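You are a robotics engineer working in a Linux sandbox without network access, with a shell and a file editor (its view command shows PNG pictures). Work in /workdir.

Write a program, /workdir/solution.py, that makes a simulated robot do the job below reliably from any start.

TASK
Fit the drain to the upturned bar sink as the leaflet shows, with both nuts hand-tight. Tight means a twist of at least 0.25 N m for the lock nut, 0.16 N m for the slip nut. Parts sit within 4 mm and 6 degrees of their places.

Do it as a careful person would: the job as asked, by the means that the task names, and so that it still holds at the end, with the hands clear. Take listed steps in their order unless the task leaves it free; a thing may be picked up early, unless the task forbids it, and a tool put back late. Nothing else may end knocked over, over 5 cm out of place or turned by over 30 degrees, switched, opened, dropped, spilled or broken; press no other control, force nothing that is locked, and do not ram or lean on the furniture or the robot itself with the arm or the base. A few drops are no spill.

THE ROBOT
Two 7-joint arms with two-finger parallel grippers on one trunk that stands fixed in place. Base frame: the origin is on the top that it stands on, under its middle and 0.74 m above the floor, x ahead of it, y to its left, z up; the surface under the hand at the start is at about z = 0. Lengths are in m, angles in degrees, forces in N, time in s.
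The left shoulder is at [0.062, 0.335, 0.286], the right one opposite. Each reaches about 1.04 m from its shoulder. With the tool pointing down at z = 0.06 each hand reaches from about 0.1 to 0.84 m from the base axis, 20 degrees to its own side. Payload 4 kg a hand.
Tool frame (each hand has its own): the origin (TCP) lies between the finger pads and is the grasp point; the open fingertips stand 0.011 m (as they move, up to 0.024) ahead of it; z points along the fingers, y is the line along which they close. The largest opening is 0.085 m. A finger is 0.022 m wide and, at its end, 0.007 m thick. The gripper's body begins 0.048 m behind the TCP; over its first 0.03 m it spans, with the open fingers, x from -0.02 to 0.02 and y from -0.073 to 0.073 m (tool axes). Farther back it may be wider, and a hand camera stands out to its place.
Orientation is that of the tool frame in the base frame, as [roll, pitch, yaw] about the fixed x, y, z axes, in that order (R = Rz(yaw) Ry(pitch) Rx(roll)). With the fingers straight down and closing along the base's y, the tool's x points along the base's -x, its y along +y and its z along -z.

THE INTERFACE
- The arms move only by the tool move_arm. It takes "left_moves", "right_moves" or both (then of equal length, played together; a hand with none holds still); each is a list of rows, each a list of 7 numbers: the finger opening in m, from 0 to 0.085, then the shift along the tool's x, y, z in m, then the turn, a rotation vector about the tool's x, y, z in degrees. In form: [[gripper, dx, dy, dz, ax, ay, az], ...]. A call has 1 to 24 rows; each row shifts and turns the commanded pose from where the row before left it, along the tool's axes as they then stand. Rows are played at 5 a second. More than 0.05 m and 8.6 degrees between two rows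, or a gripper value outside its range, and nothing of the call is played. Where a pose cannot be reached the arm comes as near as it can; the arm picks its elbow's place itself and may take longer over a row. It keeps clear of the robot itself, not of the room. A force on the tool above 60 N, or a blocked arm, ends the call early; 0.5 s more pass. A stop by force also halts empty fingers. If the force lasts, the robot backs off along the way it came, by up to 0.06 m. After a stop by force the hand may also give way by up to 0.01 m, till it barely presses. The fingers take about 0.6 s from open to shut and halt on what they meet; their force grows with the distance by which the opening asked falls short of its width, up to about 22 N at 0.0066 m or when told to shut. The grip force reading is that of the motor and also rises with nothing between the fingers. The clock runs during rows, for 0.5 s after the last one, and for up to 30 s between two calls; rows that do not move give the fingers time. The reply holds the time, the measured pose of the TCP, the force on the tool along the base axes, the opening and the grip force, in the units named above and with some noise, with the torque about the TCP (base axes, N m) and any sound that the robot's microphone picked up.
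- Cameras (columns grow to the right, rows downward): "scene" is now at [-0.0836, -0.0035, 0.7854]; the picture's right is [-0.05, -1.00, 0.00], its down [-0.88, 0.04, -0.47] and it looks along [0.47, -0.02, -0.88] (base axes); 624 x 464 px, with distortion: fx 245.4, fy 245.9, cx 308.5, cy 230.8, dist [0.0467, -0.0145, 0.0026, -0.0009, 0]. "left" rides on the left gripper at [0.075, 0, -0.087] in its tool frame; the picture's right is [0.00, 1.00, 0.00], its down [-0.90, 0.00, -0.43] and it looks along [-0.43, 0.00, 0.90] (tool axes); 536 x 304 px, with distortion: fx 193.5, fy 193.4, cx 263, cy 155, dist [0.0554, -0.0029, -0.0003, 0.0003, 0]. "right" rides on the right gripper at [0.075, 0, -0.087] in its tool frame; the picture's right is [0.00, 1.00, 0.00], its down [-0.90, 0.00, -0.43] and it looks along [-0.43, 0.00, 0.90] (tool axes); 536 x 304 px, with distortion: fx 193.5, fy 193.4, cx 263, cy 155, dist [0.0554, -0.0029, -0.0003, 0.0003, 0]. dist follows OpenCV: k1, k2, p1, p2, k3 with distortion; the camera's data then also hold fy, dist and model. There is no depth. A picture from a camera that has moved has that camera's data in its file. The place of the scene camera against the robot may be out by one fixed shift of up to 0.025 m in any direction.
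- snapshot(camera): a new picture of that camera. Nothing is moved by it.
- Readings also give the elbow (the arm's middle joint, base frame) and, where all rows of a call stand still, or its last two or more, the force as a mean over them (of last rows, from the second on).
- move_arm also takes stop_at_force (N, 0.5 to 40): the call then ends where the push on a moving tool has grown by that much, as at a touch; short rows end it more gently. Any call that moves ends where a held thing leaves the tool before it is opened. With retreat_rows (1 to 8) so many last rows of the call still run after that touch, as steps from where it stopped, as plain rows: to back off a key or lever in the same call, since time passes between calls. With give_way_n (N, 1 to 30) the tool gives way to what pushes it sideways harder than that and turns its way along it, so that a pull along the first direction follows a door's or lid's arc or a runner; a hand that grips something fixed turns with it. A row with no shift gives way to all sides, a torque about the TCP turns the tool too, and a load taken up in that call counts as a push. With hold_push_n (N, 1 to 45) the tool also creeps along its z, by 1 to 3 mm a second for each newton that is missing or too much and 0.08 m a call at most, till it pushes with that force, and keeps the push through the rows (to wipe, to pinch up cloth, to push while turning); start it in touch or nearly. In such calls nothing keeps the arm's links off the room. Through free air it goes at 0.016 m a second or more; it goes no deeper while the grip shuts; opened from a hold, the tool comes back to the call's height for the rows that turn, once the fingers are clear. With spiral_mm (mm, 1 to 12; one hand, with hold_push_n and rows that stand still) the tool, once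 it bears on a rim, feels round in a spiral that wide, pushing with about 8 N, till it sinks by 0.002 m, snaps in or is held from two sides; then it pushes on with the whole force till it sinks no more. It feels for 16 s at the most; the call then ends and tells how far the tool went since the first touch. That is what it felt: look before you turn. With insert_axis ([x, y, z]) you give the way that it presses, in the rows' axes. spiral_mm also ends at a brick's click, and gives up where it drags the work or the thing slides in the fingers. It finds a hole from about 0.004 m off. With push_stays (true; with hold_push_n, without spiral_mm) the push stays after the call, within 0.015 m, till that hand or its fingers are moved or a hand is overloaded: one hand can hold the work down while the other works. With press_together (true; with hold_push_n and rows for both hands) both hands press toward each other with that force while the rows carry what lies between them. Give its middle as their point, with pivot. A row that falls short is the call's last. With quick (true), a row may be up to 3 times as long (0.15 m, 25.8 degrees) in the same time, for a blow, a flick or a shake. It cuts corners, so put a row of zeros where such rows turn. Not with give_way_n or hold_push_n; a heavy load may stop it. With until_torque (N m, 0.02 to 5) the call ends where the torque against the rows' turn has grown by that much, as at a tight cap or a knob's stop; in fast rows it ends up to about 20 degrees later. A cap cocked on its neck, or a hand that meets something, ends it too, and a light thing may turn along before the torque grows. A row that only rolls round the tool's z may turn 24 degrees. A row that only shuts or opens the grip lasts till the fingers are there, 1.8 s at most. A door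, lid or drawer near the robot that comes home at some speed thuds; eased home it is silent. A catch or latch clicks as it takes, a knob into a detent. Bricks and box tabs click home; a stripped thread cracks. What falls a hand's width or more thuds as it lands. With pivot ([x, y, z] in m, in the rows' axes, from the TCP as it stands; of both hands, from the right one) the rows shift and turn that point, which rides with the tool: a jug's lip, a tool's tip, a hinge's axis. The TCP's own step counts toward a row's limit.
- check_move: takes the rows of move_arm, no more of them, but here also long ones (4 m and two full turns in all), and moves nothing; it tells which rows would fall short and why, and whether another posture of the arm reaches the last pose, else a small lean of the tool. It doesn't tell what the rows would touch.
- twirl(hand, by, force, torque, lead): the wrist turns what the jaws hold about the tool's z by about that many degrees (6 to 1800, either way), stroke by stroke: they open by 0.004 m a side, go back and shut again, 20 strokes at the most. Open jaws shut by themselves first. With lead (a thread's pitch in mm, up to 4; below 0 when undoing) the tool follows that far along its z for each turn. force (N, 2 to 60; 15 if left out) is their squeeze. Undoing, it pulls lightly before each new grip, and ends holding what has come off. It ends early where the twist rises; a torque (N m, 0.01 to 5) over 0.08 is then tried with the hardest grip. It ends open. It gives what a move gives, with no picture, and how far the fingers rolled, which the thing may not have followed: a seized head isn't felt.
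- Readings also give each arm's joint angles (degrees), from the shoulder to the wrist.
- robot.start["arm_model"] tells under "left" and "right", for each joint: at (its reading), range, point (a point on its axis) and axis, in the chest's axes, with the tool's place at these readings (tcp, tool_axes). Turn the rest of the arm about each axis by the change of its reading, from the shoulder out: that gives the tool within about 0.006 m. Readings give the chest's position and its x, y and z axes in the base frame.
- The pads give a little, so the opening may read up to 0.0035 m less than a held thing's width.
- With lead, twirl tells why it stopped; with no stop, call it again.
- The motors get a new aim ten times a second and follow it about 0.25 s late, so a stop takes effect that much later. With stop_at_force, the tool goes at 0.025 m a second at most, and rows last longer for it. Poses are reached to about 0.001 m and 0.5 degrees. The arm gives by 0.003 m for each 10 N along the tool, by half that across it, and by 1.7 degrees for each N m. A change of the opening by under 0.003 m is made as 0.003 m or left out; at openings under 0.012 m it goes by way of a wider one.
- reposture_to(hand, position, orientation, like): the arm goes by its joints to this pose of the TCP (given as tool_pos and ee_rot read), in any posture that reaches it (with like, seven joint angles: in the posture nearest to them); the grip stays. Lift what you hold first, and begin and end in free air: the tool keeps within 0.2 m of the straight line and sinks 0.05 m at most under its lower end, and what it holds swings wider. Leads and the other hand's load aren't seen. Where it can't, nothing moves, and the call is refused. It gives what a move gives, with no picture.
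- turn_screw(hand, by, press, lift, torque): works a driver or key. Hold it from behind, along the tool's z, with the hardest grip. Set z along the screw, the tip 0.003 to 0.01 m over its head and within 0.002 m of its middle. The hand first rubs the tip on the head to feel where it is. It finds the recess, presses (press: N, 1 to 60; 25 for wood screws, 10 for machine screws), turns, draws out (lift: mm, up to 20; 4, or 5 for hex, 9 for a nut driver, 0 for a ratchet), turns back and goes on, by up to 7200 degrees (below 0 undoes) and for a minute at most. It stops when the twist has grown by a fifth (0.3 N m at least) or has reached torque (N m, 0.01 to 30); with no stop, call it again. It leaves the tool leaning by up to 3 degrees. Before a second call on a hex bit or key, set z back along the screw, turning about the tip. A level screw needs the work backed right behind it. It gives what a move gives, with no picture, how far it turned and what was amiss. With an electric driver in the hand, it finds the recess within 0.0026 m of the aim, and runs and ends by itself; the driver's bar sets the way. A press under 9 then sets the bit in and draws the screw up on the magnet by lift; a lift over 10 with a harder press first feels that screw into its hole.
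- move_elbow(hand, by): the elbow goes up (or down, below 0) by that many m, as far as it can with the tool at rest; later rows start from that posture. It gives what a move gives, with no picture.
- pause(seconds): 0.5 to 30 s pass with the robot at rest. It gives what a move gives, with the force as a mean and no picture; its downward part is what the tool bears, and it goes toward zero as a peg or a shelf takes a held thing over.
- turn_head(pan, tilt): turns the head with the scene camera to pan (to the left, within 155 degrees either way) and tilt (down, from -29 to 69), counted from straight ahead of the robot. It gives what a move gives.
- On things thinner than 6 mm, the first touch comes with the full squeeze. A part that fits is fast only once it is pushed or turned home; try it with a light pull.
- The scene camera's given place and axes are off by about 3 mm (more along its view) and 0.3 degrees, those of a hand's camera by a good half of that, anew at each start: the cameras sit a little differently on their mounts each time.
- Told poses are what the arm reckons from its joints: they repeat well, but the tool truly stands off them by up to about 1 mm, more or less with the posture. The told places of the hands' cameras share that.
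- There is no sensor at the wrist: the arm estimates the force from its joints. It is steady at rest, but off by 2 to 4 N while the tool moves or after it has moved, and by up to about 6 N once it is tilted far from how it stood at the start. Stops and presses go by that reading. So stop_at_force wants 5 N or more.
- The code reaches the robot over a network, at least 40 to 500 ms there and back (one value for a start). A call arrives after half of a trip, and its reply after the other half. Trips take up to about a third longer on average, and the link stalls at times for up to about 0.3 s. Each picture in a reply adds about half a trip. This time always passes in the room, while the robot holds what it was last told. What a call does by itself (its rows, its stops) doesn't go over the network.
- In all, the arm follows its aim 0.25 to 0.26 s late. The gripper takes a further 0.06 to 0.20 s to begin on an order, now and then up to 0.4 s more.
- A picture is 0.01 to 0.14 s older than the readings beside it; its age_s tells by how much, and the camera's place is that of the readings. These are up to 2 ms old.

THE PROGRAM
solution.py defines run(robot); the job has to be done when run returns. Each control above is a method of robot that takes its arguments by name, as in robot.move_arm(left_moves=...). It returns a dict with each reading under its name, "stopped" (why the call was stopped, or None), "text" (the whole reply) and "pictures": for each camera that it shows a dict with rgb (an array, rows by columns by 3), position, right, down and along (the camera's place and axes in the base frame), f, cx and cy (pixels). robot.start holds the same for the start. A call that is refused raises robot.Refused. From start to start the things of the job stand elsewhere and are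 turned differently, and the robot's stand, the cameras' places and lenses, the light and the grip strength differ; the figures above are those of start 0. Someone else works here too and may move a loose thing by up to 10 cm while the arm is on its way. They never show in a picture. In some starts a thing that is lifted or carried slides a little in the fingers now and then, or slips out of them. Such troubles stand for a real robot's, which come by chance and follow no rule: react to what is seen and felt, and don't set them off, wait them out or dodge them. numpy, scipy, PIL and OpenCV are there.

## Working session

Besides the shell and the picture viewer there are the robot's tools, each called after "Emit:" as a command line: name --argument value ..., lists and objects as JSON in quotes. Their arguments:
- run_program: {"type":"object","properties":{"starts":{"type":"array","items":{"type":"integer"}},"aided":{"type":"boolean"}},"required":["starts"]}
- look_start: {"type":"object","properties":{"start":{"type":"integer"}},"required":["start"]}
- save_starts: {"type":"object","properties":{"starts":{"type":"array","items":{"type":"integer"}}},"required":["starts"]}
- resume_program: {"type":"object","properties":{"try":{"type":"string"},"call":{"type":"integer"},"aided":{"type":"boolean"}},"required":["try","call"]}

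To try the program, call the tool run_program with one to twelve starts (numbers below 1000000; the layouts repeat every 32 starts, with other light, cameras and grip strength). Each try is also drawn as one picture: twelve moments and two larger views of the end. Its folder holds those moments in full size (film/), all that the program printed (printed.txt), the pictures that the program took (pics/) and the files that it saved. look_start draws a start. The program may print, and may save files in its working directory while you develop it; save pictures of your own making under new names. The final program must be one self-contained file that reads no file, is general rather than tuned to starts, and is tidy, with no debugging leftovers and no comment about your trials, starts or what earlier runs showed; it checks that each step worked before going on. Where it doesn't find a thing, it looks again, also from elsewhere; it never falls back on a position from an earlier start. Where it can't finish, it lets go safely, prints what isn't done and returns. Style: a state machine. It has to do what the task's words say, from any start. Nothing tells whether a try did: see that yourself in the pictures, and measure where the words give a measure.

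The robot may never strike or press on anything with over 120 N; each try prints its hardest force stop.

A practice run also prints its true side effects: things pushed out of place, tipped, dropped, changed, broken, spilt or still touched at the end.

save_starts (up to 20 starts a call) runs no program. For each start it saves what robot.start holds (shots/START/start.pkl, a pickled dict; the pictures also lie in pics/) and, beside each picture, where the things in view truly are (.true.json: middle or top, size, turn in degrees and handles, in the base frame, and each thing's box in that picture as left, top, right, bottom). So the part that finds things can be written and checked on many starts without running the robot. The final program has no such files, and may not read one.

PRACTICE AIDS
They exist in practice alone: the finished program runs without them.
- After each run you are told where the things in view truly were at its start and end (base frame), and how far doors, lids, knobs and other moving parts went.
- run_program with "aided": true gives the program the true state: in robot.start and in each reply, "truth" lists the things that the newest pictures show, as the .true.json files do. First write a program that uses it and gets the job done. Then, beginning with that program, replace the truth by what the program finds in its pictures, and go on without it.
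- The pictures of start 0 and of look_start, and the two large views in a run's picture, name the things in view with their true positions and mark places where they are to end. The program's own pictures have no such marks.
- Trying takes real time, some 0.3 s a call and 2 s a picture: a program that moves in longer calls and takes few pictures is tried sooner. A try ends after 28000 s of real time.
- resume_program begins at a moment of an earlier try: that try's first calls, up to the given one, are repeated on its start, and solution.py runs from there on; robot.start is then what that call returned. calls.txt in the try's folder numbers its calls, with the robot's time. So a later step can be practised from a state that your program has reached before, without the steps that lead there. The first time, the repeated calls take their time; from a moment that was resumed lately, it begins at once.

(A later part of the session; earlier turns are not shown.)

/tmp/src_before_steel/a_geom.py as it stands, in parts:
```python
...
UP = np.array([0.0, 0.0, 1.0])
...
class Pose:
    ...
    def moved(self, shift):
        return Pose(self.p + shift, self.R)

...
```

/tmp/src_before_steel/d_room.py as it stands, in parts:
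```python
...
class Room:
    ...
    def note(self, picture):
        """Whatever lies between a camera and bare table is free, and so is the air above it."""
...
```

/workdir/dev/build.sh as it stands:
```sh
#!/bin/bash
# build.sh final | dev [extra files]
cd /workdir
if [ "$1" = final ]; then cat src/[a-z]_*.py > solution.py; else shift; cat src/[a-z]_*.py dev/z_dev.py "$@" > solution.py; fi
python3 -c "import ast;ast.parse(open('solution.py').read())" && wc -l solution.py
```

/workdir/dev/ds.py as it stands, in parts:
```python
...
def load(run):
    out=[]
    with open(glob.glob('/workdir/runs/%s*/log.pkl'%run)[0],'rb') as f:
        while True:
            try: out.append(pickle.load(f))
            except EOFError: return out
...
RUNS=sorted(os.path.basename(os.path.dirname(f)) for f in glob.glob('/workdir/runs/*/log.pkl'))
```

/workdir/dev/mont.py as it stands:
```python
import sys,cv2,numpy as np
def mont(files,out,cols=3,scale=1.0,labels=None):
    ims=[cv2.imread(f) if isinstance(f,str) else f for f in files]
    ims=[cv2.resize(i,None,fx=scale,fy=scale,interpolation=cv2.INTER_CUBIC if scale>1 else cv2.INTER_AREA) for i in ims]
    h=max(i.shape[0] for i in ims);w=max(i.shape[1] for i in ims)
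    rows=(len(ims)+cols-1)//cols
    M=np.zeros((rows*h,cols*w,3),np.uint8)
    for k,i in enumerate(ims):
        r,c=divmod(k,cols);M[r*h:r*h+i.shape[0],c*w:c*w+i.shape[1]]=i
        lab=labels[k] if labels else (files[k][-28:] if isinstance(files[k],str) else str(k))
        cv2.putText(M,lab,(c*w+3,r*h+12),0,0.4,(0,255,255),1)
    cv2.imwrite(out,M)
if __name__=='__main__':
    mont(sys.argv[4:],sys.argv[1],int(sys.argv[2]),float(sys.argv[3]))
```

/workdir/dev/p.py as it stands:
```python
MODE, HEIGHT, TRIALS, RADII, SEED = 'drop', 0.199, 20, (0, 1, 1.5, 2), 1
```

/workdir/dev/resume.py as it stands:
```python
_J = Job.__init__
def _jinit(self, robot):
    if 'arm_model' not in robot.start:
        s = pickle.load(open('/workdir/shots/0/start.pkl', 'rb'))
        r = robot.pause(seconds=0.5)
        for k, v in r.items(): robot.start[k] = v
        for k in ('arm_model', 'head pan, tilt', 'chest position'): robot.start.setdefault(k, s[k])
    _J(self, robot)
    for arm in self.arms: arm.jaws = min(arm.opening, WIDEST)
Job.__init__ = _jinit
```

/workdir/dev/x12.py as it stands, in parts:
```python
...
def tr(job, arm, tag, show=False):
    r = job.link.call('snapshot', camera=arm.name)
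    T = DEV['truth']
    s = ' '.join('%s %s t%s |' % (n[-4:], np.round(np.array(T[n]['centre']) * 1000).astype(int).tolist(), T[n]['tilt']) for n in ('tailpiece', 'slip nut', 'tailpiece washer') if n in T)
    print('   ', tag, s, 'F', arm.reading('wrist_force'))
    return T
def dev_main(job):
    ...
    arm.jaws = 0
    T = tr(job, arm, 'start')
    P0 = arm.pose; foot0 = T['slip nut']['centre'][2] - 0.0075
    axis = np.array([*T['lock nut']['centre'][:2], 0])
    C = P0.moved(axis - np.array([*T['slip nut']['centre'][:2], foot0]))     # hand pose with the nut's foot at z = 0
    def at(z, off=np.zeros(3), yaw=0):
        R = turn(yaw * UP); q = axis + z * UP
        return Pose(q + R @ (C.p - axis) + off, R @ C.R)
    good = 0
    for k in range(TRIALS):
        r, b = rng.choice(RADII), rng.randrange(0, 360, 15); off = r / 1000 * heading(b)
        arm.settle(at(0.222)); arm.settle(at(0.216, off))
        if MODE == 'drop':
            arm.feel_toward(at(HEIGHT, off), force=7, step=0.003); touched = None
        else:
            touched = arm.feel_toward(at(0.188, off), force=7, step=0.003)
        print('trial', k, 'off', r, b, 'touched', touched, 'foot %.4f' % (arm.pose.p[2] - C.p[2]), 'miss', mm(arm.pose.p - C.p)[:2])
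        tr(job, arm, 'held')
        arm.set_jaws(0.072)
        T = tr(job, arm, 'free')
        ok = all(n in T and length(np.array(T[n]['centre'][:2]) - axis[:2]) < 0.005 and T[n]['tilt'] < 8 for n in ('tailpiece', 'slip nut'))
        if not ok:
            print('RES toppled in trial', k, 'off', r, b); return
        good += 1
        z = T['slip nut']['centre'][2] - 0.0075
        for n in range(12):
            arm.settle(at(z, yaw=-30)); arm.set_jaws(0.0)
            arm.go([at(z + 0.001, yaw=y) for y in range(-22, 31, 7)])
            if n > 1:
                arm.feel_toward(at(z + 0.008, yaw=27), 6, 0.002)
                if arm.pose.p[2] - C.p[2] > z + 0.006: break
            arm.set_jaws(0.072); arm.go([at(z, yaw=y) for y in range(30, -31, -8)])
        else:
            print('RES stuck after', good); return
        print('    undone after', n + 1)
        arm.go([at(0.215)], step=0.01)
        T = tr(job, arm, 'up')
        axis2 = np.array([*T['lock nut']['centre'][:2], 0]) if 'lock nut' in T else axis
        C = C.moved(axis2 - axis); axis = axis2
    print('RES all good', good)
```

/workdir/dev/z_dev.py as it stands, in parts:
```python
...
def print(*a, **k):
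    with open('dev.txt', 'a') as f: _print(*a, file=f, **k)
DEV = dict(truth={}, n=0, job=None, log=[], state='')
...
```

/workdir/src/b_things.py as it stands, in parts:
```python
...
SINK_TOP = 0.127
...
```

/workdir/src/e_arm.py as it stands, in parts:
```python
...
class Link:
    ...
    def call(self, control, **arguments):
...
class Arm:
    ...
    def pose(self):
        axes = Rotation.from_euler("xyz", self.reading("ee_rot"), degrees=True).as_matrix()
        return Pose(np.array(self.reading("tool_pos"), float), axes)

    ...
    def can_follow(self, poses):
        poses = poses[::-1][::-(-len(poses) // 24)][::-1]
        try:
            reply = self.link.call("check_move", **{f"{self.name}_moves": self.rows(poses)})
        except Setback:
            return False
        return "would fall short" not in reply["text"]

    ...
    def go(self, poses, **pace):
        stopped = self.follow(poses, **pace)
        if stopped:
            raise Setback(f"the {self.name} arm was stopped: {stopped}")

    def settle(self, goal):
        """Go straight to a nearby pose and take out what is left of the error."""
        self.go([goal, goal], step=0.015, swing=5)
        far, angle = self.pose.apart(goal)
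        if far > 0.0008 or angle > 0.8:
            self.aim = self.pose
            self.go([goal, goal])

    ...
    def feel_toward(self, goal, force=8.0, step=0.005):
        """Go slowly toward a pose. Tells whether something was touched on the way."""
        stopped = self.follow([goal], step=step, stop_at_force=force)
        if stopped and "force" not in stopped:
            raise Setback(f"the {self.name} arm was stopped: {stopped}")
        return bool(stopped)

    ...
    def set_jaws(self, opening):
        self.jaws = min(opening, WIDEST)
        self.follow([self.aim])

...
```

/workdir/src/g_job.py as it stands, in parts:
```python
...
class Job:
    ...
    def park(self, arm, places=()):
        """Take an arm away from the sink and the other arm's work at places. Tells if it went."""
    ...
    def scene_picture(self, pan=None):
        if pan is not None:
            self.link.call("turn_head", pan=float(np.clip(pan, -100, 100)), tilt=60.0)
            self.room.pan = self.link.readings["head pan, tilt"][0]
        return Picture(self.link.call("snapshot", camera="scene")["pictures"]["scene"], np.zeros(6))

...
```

Emit:
resume_program --try "053_start61" --call 310 --aided true

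```text
start 61: the program ran to its end; ended at 654 s after 80 calls; force stops 0; side effects: drain tailpiece is still touched; picture: runs/056_start61/film.png
truly, at the start (base frame, m): rubber gasket middle [0.313, 0.391, 0.02], turned -119.0 degrees; friction ring middle [0.247, 0.273, 0.019], turned -119.0 degrees; lock shell middle [0.229, -0.286, 0.021], turned -101.0 degrees; tailpiece washer middle [0.43, -0.45, 0.006], turned -74.0 degrees; flanged tailpiece middle [0.401, -0.311, 0.038], turned -8.0 degrees; lock nut middle [0.519, -0.282, 0.005], turned -59.0 degrees; slip nut middle [0.287, -0.42, 0.008], turned 66.0 degrees; bar sink middle [0.36, -0.03, 0.097], turned -90.0 degrees; sink clip carton middle [0.68, -0.51, 0.04], turned -97.0 degrees
truly, at the end (base frame, m): rubber gasket middle [0.359, -0.056, 0.129], turned -120.0 degrees; friction ring middle [0.359, -0.055, 0.131], turned -106.0 degrees; lock shell middle [0.36, -0.056, 0.153], turned -93.0 degrees; tailpiece washer middle [0.36, -0.055, 0.196], turned -67.0 degrees; flanged tailpiece middle [0.359, -0.061, 0.236], turned 2.0 degrees; lock nut middle [0.36, -0.056, 0.178], turned -39.0 degrees; slip nut middle [0.36, -0.056, 0.199], turned 95.0 degrees; bar sink middle [0.36, -0.056, 0.097], turned -80.0 degrees; seal rest middle [0.28, 0.332, 0.009], turned -119.0 degrees
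Traceback (most recent call last):
  File "solution.py", line 2109, in run
    if 'dev_main' in globals(): dev_main(job)
                                ~~~~~~~~^^^^^
  File "solution.py", line 2196, in dev_main
    arm.go([at(0.215)], step=0.01)
    ~~~~~~^^^^^^^^^^^^^^^^^^^^^^^^
  File "solution.py", line 983, in go
    raise Setback(f"the {self.name} arm was stopped: {stopped}")
<run_path>.Setback: the left arm was stopped: stopped in row 3 (left hand): the held thing left the tool; the commanded pose is now the measured one
```

```bash
cd /workdir && d=$(ls -d runs/* | tail -1); echo $d; grep -v ">>" $d/dev.txt | grep -v feel_toward | cut -c1-150 | head -60
```

```text
runs/056_start61
    start iece [361, -31, 233] t0 |  nut [362, -31, 207] t0 | sher [361, -31, 196] t0 | F [-1.3, -0.3, 1.0]
trial 0 off 1 270 touched None foot 0.1993 miss [-0.1, -1.8]
    held iece [360, -31, 233] t0 |  nut [360, -32, 207] t0 | sher [360, -30, 196] t0 | F [-0.8, 0.5, 0.9]
    free iece [360, -31, 233] t0 |  nut [360, -30, 199] t0 | sher [360, -30, 196] t0 | F [-0.8, 0.6, 1.2]
    undone after 4
    up iece [360, -27, 233] t0 |  nut [360, -28, 222] t1 | sher [360, -28, 196] t0 | F [-3.1, 0.2, 0.0]
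trial 1 off 0 120 touched None foot 0.1985 miss [-0.4, 0.4]
    held iece [360, -26, 233] t0 |  nut [360, -26, 206] t1 | sher [360, -27, 196] t0 | F [-1.3, 0.8, 0.9]
    free iece [361, -27, 233] t0 |  nut [360, -28, 199] t0 | sher [361, -27, 196] t0 | F [-1.2, 0.8, 1.3]
    undone after 3
    up iece [361, -26, 233] t0 |  nut [361, -26, 222] t0 | sher [361, -26, 196] t0 | F [-1.9, -1.1, 0.4]
trial 2 off 0 225 touched None foot 0.1984 miss [0.7, -0.3]
    held iece [361, -25, 233] t0 |  nut [361, -25, 205] t0 | sher [361, -25, 196] t0 | F [-2.1, -0.1, 0.3]
    free iece [360, -26, 233] t0 |  nut [360, -26, 199] t0 | sher [360, -26, 196] t0 | F [-2.2, 0.0, 0.8]
    undone after 3
Traceback (most recent call last):
  File "solution.py", line 2109, in run
    if 'dev_main' in globals(): dev_main(job)
                                ~~~~~~~~^^^^^
  File "solution.py", line 2196, in dev_main
    arm.go([at(0.215)], step=0.01)
    ~~~~~~^^^^^^^^^^^^^^^^^^^^^^^^
  File "solution.py", line 983, in go
    raise Setback(f"the {self.name} arm was stopped: {stopped}")
<run_path>.Setback: the left arm was stopped: stopped in row 3 (left hand): the held thing left the tool; the commanded pose is now the measured one
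```

```bash
cd /workdir && python3 - <<'EOF'
s=open('dev/x12.py').read()
a=s.index("        for n in range(12):"); b=s.index("    print('RES all good'")
s=s[:a]+'''        new = np.array([*T['slip nut']['centre'][:2], 0]); C = C.moved(new - axis); axis = new
        for n in range(12):
            arm.settle(at(z, yaw=-35)); arm.set_jaws(0.0)
            arm.go([at(z + 0.0007, yaw=y) for y in range(-28, 36, 7)])
            if n > 2:
                arm.feel_toward(at(z + 0.006, yaw=35), 5, 0.002)
                job.link.call('snapshot', camera=arm.name); t = DEV['truth'].get('slip nut')
                if t and t['centre'][2] > z + 0.011: break
            arm.set_jaws(0.072); arm.go([at(z, yaw=y) for y in range(35, -36, -7)])
        else:
            print('RES stuck after', good); return
        arm.go([at(0.215)], step=0.01)
        T = tr(job, arm, 'up %d' % n)
        axis = np.array([*T['lock nut']['centre'][:2], 0]) if 'lock nut' in T else axis
        c = T['slip nut']['centre']; C = arm.pose.moved(axis - np.array([*c[:2], c[2] - 0.0075]))
'''+s[b:]
s=s.replace("'tailpiece washer') if n in T)","'tailpiece washer', 'lock nut') if n in T)")
open('dev/x12.py','w').write(s)
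EOF
echo "MODE, HEIGHT, TRIALS, RADII, SEED = 'drop', 0.199, 20, (1, 1.5, 2), 2" > dev/p.py; dev/build.sh dev dev/resume.py dev/x12.py dev/p.py
cat > dev/t.py <<'EOF'
from ds import *
for run in RUNS:
    if run[:3] not in ('046','048','049','053'): continue
    L=load(run); bad=[]
    for a,b in zip(L,L[1:]):
        if a['state']=='place' and a['part']=='slip nut' and b['state']=='check':
            T=a['truth']; s=T.get('bar sink'); t=T.get('tailpiece'); n=T.get('slip nut'); e=b['truth'].get('slip nut')
            if s and t:
                f=lambda x: np.round((np.array(x['centre'][:2])-s['centre'][:2])*1000).astype(int).tolist()
                print(run,'tail',f(t),'nut',f(n),'OK' if e and abs(e['centre'][2]-0.199)<0.002 else 'FELL')
EOF
cd dev; python3 t.py | awk '{printf "%s   ", $0; if(NR%2==0) print ""}'
```

```text
2202 solution.py
046_start26 tail [0, 0] nut [1, 0] OK   046_start28 tail [0, 0] nut [0, 0] OK   
046_start29 tail [1, 1] nut [0, 1] OK   046_start32 tail [1, -1] nut [2, -2] OK   
046_start36 tail [0, -1] nut [1, -1] OK   046_start37 tail [0, 1] nut [2, -1] OK   
048_start33 tail [0, 1] nut [0, 1] OK   048_start34 tail [1, -1] nut [0, 0] OK   
048_start40 tail [-1, -1] nut [0, -1] OK   048_start43 tail [0, -1] nut [0, -2] OK   
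048_start45 tail [-1, 1] nut [0, 0] OK   048_start47 tail [1, 1] nut [1, -1] OK   
049_start35 tail [1, 1] nut [1, 0] OK   049_start38 tail [0, 0] nut [0, 0] OK   
049_start39 tail [-1, 0] nut [-2, -1] OK   049_start41 tail [-1, -1] nut [0, 0] OK   
049_start42 tail [1, 1] nut [2, 0] OK   049_start44 tail [-1, 0] nut [1, -1] OK   
049_start46 tail [1, 0] nut [0, -1] OK   049_start48 tail [1, 1] nut [2, 1] FELL   
049_start49 tail [1, 0] nut [-1, -1] OK   049_start52 tail [1, 0] nut [2, 0] OK   
049_start56 tail [-1, 0] nut [-2, 1] OK   049_start63 tail [0, 0] nut [0, 0] OK   
053_start50 tail [1, 0] nut [0, 0] FELL   053_start50 tail [0, 0] nut [0, 0] OK   
053_start51 tail [1, -1] nut [1, 0] OK   053_start53 tail [0, 0] nut [-1, 0] FELL   
053_start53 tail [0, 0] nut [1, 0] OK   053_start54 tail [1, 0] nut [0, 1] OK   
053_start55 tail [0, 1] nut [0, 0] FELL   053_start57 tail [-1, 0] nut [-1, 1] OK   
053_start58 tail [0, 0] nut [-1, -1] FELL   053_start58 tail [0, 0] nut [-1, -1] FELL   
053_start59 tail [0, -1] nut [-1, -1] OK   053_start60 tail [1, 1] nut [2, 0] OK   
053_start61 tail [1, -1] nut [1, -1] FELL   053_start62 tail [0, -1] nut [1, -2] FELL   
053_start62 tail [0, -1] nut [0, -1] OK   053_start64 tail [-1, 0] nut [0, 0] OK   
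```

Emit:
resume_program --try "053_start61" --call 310 --aided true

```text
start 61: the program ran to its end; ended at 579 s after 25 calls; force stops 0; side effects: drain slip nut is still touched; picture: runs/057_start61/film.png
truly, at the start (base frame, m): rubber gasket middle [0.313, 0.391, 0.02], turned -119.0 degrees; friction ring middle [0.247, 0.273, 0.019], turned -119.0 degrees; lock shell middle [0.229, -0.286, 0.021], turned -101.0 degrees; tailpiece washer middle [0.43, -0.45, 0.006], turned -74.0 degrees; flanged tailpiece middle [0.401, -0.311, 0.038], turned -8.0 degrees; lock nut middle [0.519, -0.282, 0.005], turned -59.0 degrees; slip nut middle [0.287, -0.42, 0.008], turned 66.0 degrees; bar sink middle [0.36, -0.03, 0.097], turned -90.0 degrees; sink clip carton middle [0.68, -0.51, 0.04], turned -97.0 degrees
truly, at the end (base frame, m): rubber gasket middle [0.36, -0.055, 0.129], turned -124.0 degrees; friction ring middle [0.36, -0.055, 0.131], turned -110.0 degrees; lock shell middle [0.361, -0.055, 0.153], turned -97.0 degrees; tailpiece washer middle [0.361, -0.054, 0.196], turned -63.0 degrees; flanged tailpiece middle [0.361, -0.055, 0.233], turned 5.0 degrees; lock nut middle [0.361, -0.055, 0.178], turned -43.0 degrees; slip nut middle [0.361, -0.055, 0.199], turned 48.0 degrees; bar sink middle [0.361, -0.055, 0.097], turned -85.0 degrees; seal rest middle [0.28, 0.332, 0.009], turned -119.0 degrees
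Traceback (most recent call last):
  File "solution.py", line 2109, in run
    if 'dev_main' in globals(): dev_main(job)
                                ~~~~~~~~^^^^^
  File "solution.py", line 2194, in dev_main
    arm.set_jaws(0.072); arm.go([at(z, yaw=y) for y in range(35, -36, -7)])
                         ~~~~~~^^^^^^^^^^^^^^^^^^^^^^^^^^^^^^^^^^^^^^^^^^^^
  File "solution.py", line 983, in go
    raise Setback(f"the {self.name} arm was stopped: {stopped}")
<run_path>.Setback: the left arm was stopped: the arm fell short
```

```bash
cd /workdir && d=$(ls -d runs/* | tail -1); echo $d; grep -v ">>" $d/dev.txt | grep -v -e feel_toward -e " up " | cut -c1-130 | head -64
```

```text
runs/057_start61
    start iece [361, -31, 233] t0 |  nut [362, -31, 207] t0 | sher [361, -31, 196] t0 |  nut [360, -30, 178] t0 | F [-1.3, -0.3, 1
trial 0 off 1 30 touched None foot 0.1990 miss [0.9, 0.6]
    held iece [361, -29, 233] t0 |  nut [361, -29, 206] t0 | sher [361, -30, 196] t0 |  nut [360, -30, 178] t0 | F [-2.2, -0.2, 0.
    free iece [360, -30, 233] t0 |  nut [360, -30, 199] t0 | sher [361, -30, 196] t0 |  nut [360, -30, 178] t0 | F [-2.3, -0.2, 1.
Traceback (most recent call last):
  File "solution.py", line 2109, in run
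    if 'dev_main' in globals(): dev_main(job)
                                ~~~~~~~~^^^^^
  File "solution.py", line 2194, in dev_main
    arm.set_jaws(0.072); arm.go([at(z, yaw=y) for y in range(35, -36, -7)])
                         ~~~~~~^^^^^^^^^^^^^^^^^^^^^^^^^^^^^^^^^^^^^^^^^^^^
  File "solution.py", line 983, in go
    raise Setback(f"the {self.name} arm was stopped: {stopped}")
<run_path>.Setback: the left arm was stopped: the arm fell short
```

```bash
cd /workdir && python3 - <<'EOF'
s=open('dev/x12.py').read()
s=s.replace("    good = 0\n","    good = 0\n    arm.go([at(0.215)] + [at(0.215, yaw=y) for y in range(5, 51, 5)]); T = tr(job, arm, 'up')\n    c = T['slip nut']['centre']; C = arm.pose.moved(axis - np.array([*c[:2], c[2] - 0.0075]))\n")
open('dev/x12.py','w').write(s)
EOF
dev/build.sh dev dev/resume.py dev/x12.py dev/p.py
```

```text
2204 solution.py
```

Emit:
resume_program --try "053_start61" --call 310 --aided true

```text
start 61: the program ran to its end; ended at 576 s after 24 calls; force stops 0; side effects: drain slip nut is still touched; picture: runs/058_start61/film.png
truly, at the start (base frame, m): rubber gasket middle [0.313, 0.391, 0.02], turned -119.0 degrees; friction ring middle [0.247, 0.273, 0.019], turned -119.0 degrees; lock shell middle [0.229, -0.286, 0.021], turned -101.0 degrees; tailpiece washer middle [0.43, -0.45, 0.006], turned -74.0 degrees; flanged tailpiece middle [0.401, -0.311, 0.038], turned -8.0 degrees; lock nut middle [0.519, -0.282, 0.005], turned -59.0 degrees; slip nut middle [0.287, -0.42, 0.008], turned 66.0 degrees; bar sink middle [0.36, -0.03, 0.097], turned -90.0 degrees; sink clip carton middle [0.68, -0.51, 0.04], turned -97.0 degrees
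truly, at the end (base frame, m): rubber gasket middle [0.379, -0.051, 0.129], turned -123.0 degrees; friction ring middle [0.379, -0.051, 0.131], turned -109.0 degrees; lock shell middle [0.38, -0.051, 0.153], turned -96.0 degrees; tailpiece washer middle [0.38, -0.051, 0.196], turned -68.0 degrees; flanged tailpiece middle [0.379, -0.051, 0.233], turned -1.0 degrees; slip nut middle [0.38, -0.051, 0.199], turned 104.0 degrees; bar sink middle [0.38, -0.051, 0.097], turned -83.0 degrees; seal rest middle [0.28, 0.332, 0.009], turned -119.0 degrees
Traceback (most recent call last):
  File "solution.py", line 2109, in run
    if 'dev_main' in globals(): dev_main(job)
                                ~~~~~~~~^^^^^
  File "solution.py", line 2191, in dev_main
    arm.go([at(z + 0.0007, yaw=y) for y in range(-28, 36, 7)])
    ~~~~~~^^^^^^^^^^^^^^^^^^^^^^^^^^^^^^^^^^^^^^^^^^^^^^^^^^^^
  File "solution.py", line 983, in go
    raise Setback(f"the {self.name} arm was stopped: {stopped}")
<run_path>.Setback: the left arm was stopped: the arm fell short
```

```bash
cd /workdir && d=$(ls -d runs/* | tail -1); echo $d; grep -E "^trial|held|RES|Setback" $d/dev.txt | sed -e 's/touched None//' | cut -c1-118 | paste - - | head -30; grep free $d/dev.txt | tail -1
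```

```text
runs/058_start61
trial 0 off 1 30  foot 0.1993 miss [0.7, 0.5]	    held iece [361, -30, 233] t0 |  nut [361, -30, 207] t0 | sher [361, -30, 196] t0 |  nut [360, -30, 178] t0 | F [-2
    raise Setback(f"the {self.name} arm was stopped: {stopped}")	<run_path>.Setback: the left arm was stopped: the arm fell short
    free iece [360, -30, 233] t0 |  nut [360, -30, 199] t0 | sher [360, -31, 196] t0 |  nut [360, -30, 178] t0 | F [-2.0, 0.4, 1.6]
```

```bash
cd /workdir && python3 - <<'EOF'
s=open('dev/x12.py').read()
a=s.index("    arm.go([at(0.215)] + [at"); b=s.index("    c = T['slip nut']['centre']; C = arm.pose.moved(axis - np.array([*c[:2], c[2] - 0.0075]))\n    for k")
s=s[:a]+'''    job.room.sink = Pose(axis + SINK_TOP * UP, np.eye(3)); job.room.note(job.scene_picture()); job.park(arm.other)
    arm.go([at(0.215)])
    up = [y for y in range(0, 100, 10) if arm.can_follow([at(0.195, yaw=v) for v in range(0, y + 1, 10)])]
    dn = [y for y in range(0, -100, -10) if arm.can_follow([at(0.195, yaw=v) for v in range(0, y - 1, -10)])]
    mid = (max(up) + min(dn)) / 2; print('RES range', min(dn), max(up))
    arm.go([at(0.215, yaw=y) for y in np.linspace(0, mid, 10)]); T = tr(job, arm, 'up')
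'''+s[b:]
open('dev/x12.py','w').write(s)
EOF
dev/build.sh dev dev/resume.py dev/x12.py dev/p.py
```

```text
2209 solution.py
```

Emit:
resume_program --try "053_start61" --call 310 --aided true

```text
start 61: the program ran to its end; ended at 585 s after 51 calls; force stops 0; side effects: drain slip nut is still touched; picture: runs/059_start61/film.png
truly, at the start (base frame, m): rubber gasket middle [0.313, 0.391, 0.02], turned -119.0 degrees; friction ring middle [0.247, 0.273, 0.019], turned -119.0 degrees; lock shell middle [0.229, -0.286, 0.021], turned -101.0 degrees; tailpiece washer middle [0.43, -0.45, 0.006], turned -74.0 degrees; flanged tailpiece middle [0.401, -0.311, 0.038], turned -8.0 degrees; lock nut middle [0.519, -0.282, 0.005], turned -59.0 degrees; slip nut middle [0.287, -0.42, 0.008], turned 66.0 degrees; bar sink middle [0.36, -0.03, 0.097], turned -90.0 degrees; sink clip carton middle [0.68, -0.51, 0.04], turned -97.0 degrees
truly, at the end (base frame, m): rubber gasket middle [0.363, -0.055, 0.129], turned -124.0 degrees; friction ring middle [0.364, -0.055, 0.131], turned -110.0 degrees; lock shell middle [0.365, -0.055, 0.153], turned -97.0 degrees; tailpiece washer middle [0.365, -0.055, 0.196], turned -71.0 degrees; flanged tailpiece middle [0.365, -0.055, 0.233], turned -7.0 degrees; lock nut middle [0.365, -0.055, 0.178], turned -42.0 degrees; slip nut middle [0.365, -0.055, 0.199], turned 65.0 degrees; bar sink middle [0.365, -0.055, 0.097], turned -84.0 degrees; seal rest middle [0.28, 0.332, 0.009], turned -119.0 degrees
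Traceback (most recent call last):
  File "solution.py", line 2109, in run
    if 'dev_main' in globals(): dev_main(job)
                                ~~~~~~~~^^^^^
  File "solution.py", line 2201, in dev_main
    arm.set_jaws(0.072); arm.go([at(z, yaw=y) for y in range(35, -36, -7)])
                         ~~~~~~^^^^^^^^^^^^^^^^^^^^^^^^^^^^^^^^^^^^^^^^^^^^
  File "solution.py", line 983, in go
    raise Setback(f"the {self.name} arm was stopped: {stopped}")
<run_path>.Setback: the left arm was stopped: the arm fell short

RES range -90 90
```

```bash
cd /workdir && d=$(ls -d runs/* | tail -1); echo $d; grep -E "^trial|held " $d/dev.txt | sed -e 's/touched None//' | cut -c1-118 | paste - - | head -30; grep free $d/dev.txt | tail -1; tail -4 $d/dev.txt | cut -c1-200
```

```text
runs/059_start61
trial 0 off 1 30  foot 0.1988 miss [0.6, 0.5]	    held iece [360, -30, 233] t0 |  nut [360, -30, 206] t0 | sher [360, -30, 196] t0 |  nut [360, -30, 178] t0 | F [-1
    free iece [360, -30, 233] t0 |  nut [360, -30, 199] t0 | sher [360, -30, 196] t0 |  nut [360, -30, 178] t0 | F [-1.2, -0.9, 0.0]
  File "solution.py", line 983, in go
    raise Setback(f"the {self.name} arm was stopped: {stopped}")
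<run_path>.Setback: the left arm was stopped: the arm fell short
```

```bash
cd /workdir && grep -n ">>" runs/059*/dev.txt | cut -c1-260 | tail -5; tail -8 runs/059*/calls.txt; grep -B8 -A6 "fell short" runs/053_start51/dev.txt | cut -c1-220
```

```text
354 570.6 s move_arm
355 573.4 s move_arm
356 574.4 s move_arm
357 575.4 s move_arm
358 577.0 s move_arm
359 580.1 s move_arm
360 582.5 s move_arm
361 585.3 s move_arm
    74 right travel [ 0.335 -0.043  0.256] yaw 25 lean 25 q [43, 2, -13, 120, 22, 38, -47]
    75 locate_sink True [361.6, -30.7] yaw 90.0 err [1.6, -0.7]
    79 right travel [ 0.345 -0.007  0.257] yaw 125 lean 0 q [42, 20, -9, 92, 3, 68, 74]
    80 locate_sink True [360.7, -30.7] yaw 90.0 err [0.7, -0.7]
    80 calibrate 3 views [-0.2, 0.6, -0.0] [ 0.02  0.04 -0.01] sink [361.1, -31.0]
    83 right travel [0.18  0.274 0.118] yaw 60 lean 8 q [84, 46, 8, 74, -4, 53, -17]
    84 again 0.98 at [225.0, 258.0, 18.0] tilt 0 err [1.0, -1.0, -0.0] (true tilt 0)
     >> 85 move_arm ["right hand out of reach, approached as far as the arm can: row 2 (row 2: the arm would meet the robot's body; "]
Setback: the right arm was stopped: the arm fell short.
== recover [friction ring] call 85 t=129
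== find [friction ring] call 86 t=130
    89 right travel [0.234 0.274 0.181] yaw 60 lean 10 q [79, 42, 7, 69, -3, 59, -13]
    90 best_match friction ring e3 0.98 at [225.5, 258.4, 18.0] tilt 0 err [1.5, -0.6, -0.0] (true tilt 0)
== fetch [friction ring] call 90 t=133
== pick [friction ring] call 90 t=133
```

```bash
cd /workdir && cat > dev/bare.py <<'EOF'
def run(robot):
    s = robot.start
    h = min(('left', 'right'), key=lambda h: s[h + '_opening'])
    def show(tag):
        r = robot.snapshot(camera=h)
        T = {t['name']: t for t in r['truth']}
        print(tag, *['%s %s t%s|' % (n[-6:], [round(v * 1000) for v in T[n]['centre']], T[n]['tilt']) for n in ('flanged tailpiece', 'slip nut', 'tailpiece washer') if n in T])
    if WAIT: robot.pause(seconds=WAIT)
    r = robot.move_arm(**{h + '_moves': [[s[h + '_opening'] + BY, 0, 0, 0, 0, 0, 0]]})
    print(r['clock'], r[h + '_tool_pos'], s[h + '_tool_pos'], r[h + '_ee_rot'], s[h + '_ee_rot'], 'thud' in r['text'])
    show('after')
EOF
(echo "WAIT, BY = 0, 0.014"; cat dev/bare.py) > solution.py; sed -n 308,312p runs/053_start61/calls.txt
```

```text
308 532.5 s move_arm
309 537.9 s move_arm
310 539.2 s move_arm
311 540.2 s move_arm
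312 541.8 s move_arm
```

Emit:
resume_program --try "053_start61" --call 310 --aided true

```text
start 61: the program ran to its end; ended at 540 s after 2 calls; force stops 0; side effects: none; picture: runs/060_start61/film.png
truly, at the start (base frame, m): rubber gasket middle [0.313, 0.391, 0.02], turned -119.0 degrees; friction ring middle [0.247, 0.273, 0.019], turned -119.0 degrees; lock shell middle [0.229, -0.286, 0.021], turned -101.0 degrees; tailpiece washer middle [0.43, -0.45, 0.006], turned -74.0 degrees; flanged tailpiece middle [0.401, -0.311, 0.038], turned -8.0 degrees; lock nut middle [0.519, -0.282, 0.005], turned -59.0 degrees; slip nut middle [0.287, -0.42, 0.008], turned 66.0 degrees; bar sink middle [0.36, -0.03, 0.097], turned -90.0 degrees; sink clip carton middle [0.68, -0.51, 0.04], turned -97.0 degrees
truly, at the end (base frame, m): rubber gasket middle [0.359, -0.03, 0.129], turned -130.0 degrees; friction ring middle [0.359, -0.03, 0.131], turned -115.0 degrees; lock shell middle [0.36, -0.03, 0.153], turned -103.0 degrees; tailpiece washer middle [0.362, -0.082, 0.146], turned -6.0 degrees; flanged tailpiece middle [0.395, -0.316, 0.042], turned 41.0 degrees; lock nut middle [0.36, -0.03, 0.178], turned -48.0 degrees; slip nut middle [0.395, -0.31, 0.008], turned 123.0 degrees; bar sink middle [0.36, -0.03, 0.097], turned -90.0 degrees; seal rest middle [0.28, 0.332, 0.009], turned -119.0 degrees
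540.2 [0.3639, -0.0235, 0.2236] [0.3639, -0.0235, 0.2237] [179.9, -39.9, -104.6] [179.9, -39.9, -104.6] True
after lpiece [392, -285, 44] t30| ip nut [394, -300, 15] t16| washer [362, -82, 146] t53|
```

```bash
cd /workdir && (echo "WAIT, BY = 0.5, 0.014"; cat dev/bare.py) > solution.py
```

```text
(no output)
```

Emit:
resume_program --try "053_start61" --call 310 --aided true

```text
start 61: the program ran to its end; ended at 541 s after 3 calls; force stops 0; side effects: none; picture: runs/061_start61/film.png
truly, at the start (base frame, m): rubber gasket middle [0.313, 0.391, 0.02], turned -119.0 degrees; friction ring middle [0.247, 0.273, 0.019], turned -119.0 degrees; lock shell middle [0.229, -0.286, 0.021], turned -101.0 degrees; tailpiece washer middle [0.43, -0.45, 0.006], turned -74.0 degrees; flanged tailpiece middle [0.401, -0.311, 0.038], turned -8.0 degrees; lock nut middle [0.519, -0.282, 0.005], turned -59.0 degrees; slip nut middle [0.287, -0.42, 0.008], turned 66.0 degrees; bar sink middle [0.36, -0.03, 0.097], turned -90.0 degrees; sink clip carton middle [0.68, -0.51, 0.04], turned -97.0 degrees
truly, at the end (base frame, m): rubber gasket middle [0.359, -0.031, 0.129], turned -130.0 degrees; friction ring middle [0.359, -0.03, 0.131], turned -115.0 degrees; lock shell middle [0.36, -0.03, 0.153], turned -103.0 degrees; tailpiece washer middle [0.36, -0.03, 0.196], turned -75.0 degrees; flanged tailpiece middle [0.36, -0.03, 0.233], turned 0.0 degrees; lock nut middle [0.36, -0.03, 0.178], turned -48.0 degrees; slip nut middle [0.36, -0.03, 0.199], turned 88.0 degrees; bar sink middle [0.36, -0.03, 0.097], turned -90.0 degrees; seal rest middle [0.28, 0.332, 0.009], turned -119.0 degrees
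541.3 [0.3639, -0.0236, 0.2238] [0.3639, -0.0235, 0.2237] [179.9, -39.9, -104.7] [179.9, -39.9, -104.6] False
after lpiece [360, -30, 233] t0| ip nut [360, -30, 199] t0| washer [360, -30, 196] t0|
```

```bash
cd /workdir && (echo "WAIT, BY = 0, 0.003"; cat dev/bare.py) > solution.py
```

```text
(no output)
```

Emit:
resume_program --try "053_start61" --call 310 --aided true

```text
start 61: the program ran to its end; ended at 540 s after 2 calls; force stops 0; side effects: none; picture: runs/062_start61/film.png
truly, at the start (base frame, m): rubber gasket middle [0.313, 0.391, 0.02], turned -119.0 degrees; friction ring middle [0.247, 0.273, 0.019], turned -119.0 degrees; lock shell middle [0.229, -0.286, 0.021], turned -101.0 degrees; tailpiece washer middle [0.43, -0.45, 0.006], turned -74.0 degrees; flanged tailpiece middle [0.401, -0.311, 0.038], turned -8.0 degrees; lock nut middle [0.519, -0.282, 0.005], turned -59.0 degrees; slip nut middle [0.287, -0.42, 0.008], turned 66.0 degrees; bar sink middle [0.36, -0.03, 0.097], turned -90.0 degrees; sink clip carton middle [0.68, -0.51, 0.04], turned -97.0 degrees
truly, at the end (base frame, m): rubber gasket middle [0.359, -0.03, 0.129], turned -130.0 degrees; friction ring middle [0.359, -0.03, 0.131], turned -115.0 degrees; lock shell middle [0.36, -0.03, 0.153], turned -103.0 degrees; tailpiece washer middle [0.271, -0.23, 0.03], turned 145.0 degrees; flanged tailpiece middle [0.402, -0.29, 0.044], turned 47.0 degrees; lock nut middle [0.36, -0.03, 0.178], turned -48.0 degrees; slip nut middle [0.391, -0.303, 0.019], turned 120.0 degrees; bar sink middle [0.36, -0.03, 0.097], turned -90.0 degrees; seal rest middle [0.28, 0.332, 0.009], turned -119.0 degrees
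540.2 [0.3639, -0.0235, 0.2236] [0.3639, -0.0235, 0.2237] [179.9, -39.9, -104.6] [179.9, -39.9, -104.6] True
after lpiece [395, -266, 38] t61| ip nut [389, -283, 26] t47| washer [302, -216, 41] t142|
```

```bash
cd /workdir && (echo "WAIT, BY = 0, 0.011"; cat dev/bare.py) > solution.py
```

```text
(no output)
```

Emit:
resume_program --try "053_start61" --call 310 --aided true

```text
start 61: the program ran to its end; ended at 540 s after 2 calls; force stops 0; side effects: none; picture: runs/063_start61/film.png
truly, at the start (base frame, m): rubber gasket middle [0.313, 0.391, 0.02], turned -119.0 degrees; friction ring middle [0.247, 0.273, 0.019], turned -119.0 degrees; lock shell middle [0.229, -0.286, 0.021], turned -101.0 degrees; tailpiece washer middle [0.43, -0.45, 0.006], turned -74.0 degrees; flanged tailpiece middle [0.401, -0.311, 0.038], turned -8.0 degrees; lock nut middle [0.519, -0.282, 0.005], turned -59.0 degrees; slip nut middle [0.287, -0.42, 0.008], turned 66.0 degrees; bar sink middle [0.36, -0.03, 0.097], turned -90.0 degrees; sink clip carton middle [0.68, -0.51, 0.04], turned -97.0 degrees
truly, at the end (base frame, m): rubber gasket middle [0.359, -0.03, 0.129], turned -130.0 degrees; friction ring middle [0.359, -0.03, 0.131], turned -115.0 degrees; lock shell middle [0.36, -0.03, 0.153], turned -103.0 degrees; tailpiece washer middle [0.354, -0.102, 0.135], turned 5.0 degrees; flanged tailpiece middle [0.392, -0.303, 0.041], turned 33.0 degrees; lock nut middle [0.36, -0.03, 0.178], turned -48.0 degrees; slip nut middle [0.391, -0.298, 0.008], turned 104.0 degrees; bar sink middle [0.36, -0.03, 0.097], turned -90.0 degrees; seal rest middle [0.28, 0.332, 0.009], turned -119.0 degrees
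540.2 [0.3639, -0.0235, 0.2236] [0.3639, -0.0235, 0.2237] [179.9, -39.9, -104.6] [179.9, -39.9, -104.6] True
after lpiece [389, -301, 43] t18| ip nut [390, -292, 9] t4| washer [354, -102, 135] t7|
```

```bash
cd /workdir && ls && ls dev src && wc -l src/* && cat dev/bare.py && cat dev/build.sh
```

```text
dev
pics
runs
shots
solution.py
src
start0
dev:
bare.py
bbrass.py
bench.py
bheld.py
bodd.py
bseat.py
build.sh
bwash.py
cal.py
calpad.py
drops.py
ds.py
e.py
ed.py
ev.sh
fake.py
lay.py
lay.txt
lib0.py
m.png
mont.py
p.py
resume.py
show.sh
showfalse.py
t.py
vis.py
x1.py
x10.py
x11.py
x12.py
x2.py
x3.py
x4.py
x5.py
x6.py
x7.py
x8.py
x9.py
x_truth.py
z_dev.py

src:
a_geom.py
b_things.py
c_vision.py
d_room.py
e_arm.py
f_eyes.py
g_job.py
  129 src/a_geom.py
  216 src/b_things.py
  248 src/c_vision.py
  148 src/d_room.py
  355 src/e_arm.py
  243 src/f_eyes.py
  677 src/g_job.py
 2016 total
def run(robot):
    s = robot.start
    h = min(('left', 'right'), key=lambda h: s[h + '_opening'])
    def show(tag):
        r = robot.snapshot(camera=h)
        T = {t['name']: t for t in r['truth']}
        print(tag, *['%s %s t%s|' % (n[-6:], [round(v * 1000) for v in T[n]['centre']], T[n]['tilt']) for n in ('flanged tailpiece', 'slip nut', 'tailpiece washer') if n in T])
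    if WAIT: robot.pause(seconds=WAIT)
    r = robot.move_arm(**{h + '_moves': [[s[h + '_opening'] + BY, 0, 0, 0, 0, 0, 0]]})
    print(r['clock'], r[h + '_tool_pos'], s[h + '_tool_pos'], r[h + '_ee_rot'], s[h + '_ee_rot'], 'thud' in r['text'])
    show('after')
#!/bin/bash
# build.sh final | dev [extra files]
cd /workdir
if [ "$1" = final ]; then cat src/[a-z]_*.py > solution.py; else shift; cat src/[a-z]_*.py dev/z_dev.py "$@" > solution.py; fi
python3 -c "import ast;ast.parse(open('solution.py').read())" && wc -l solution.py
```

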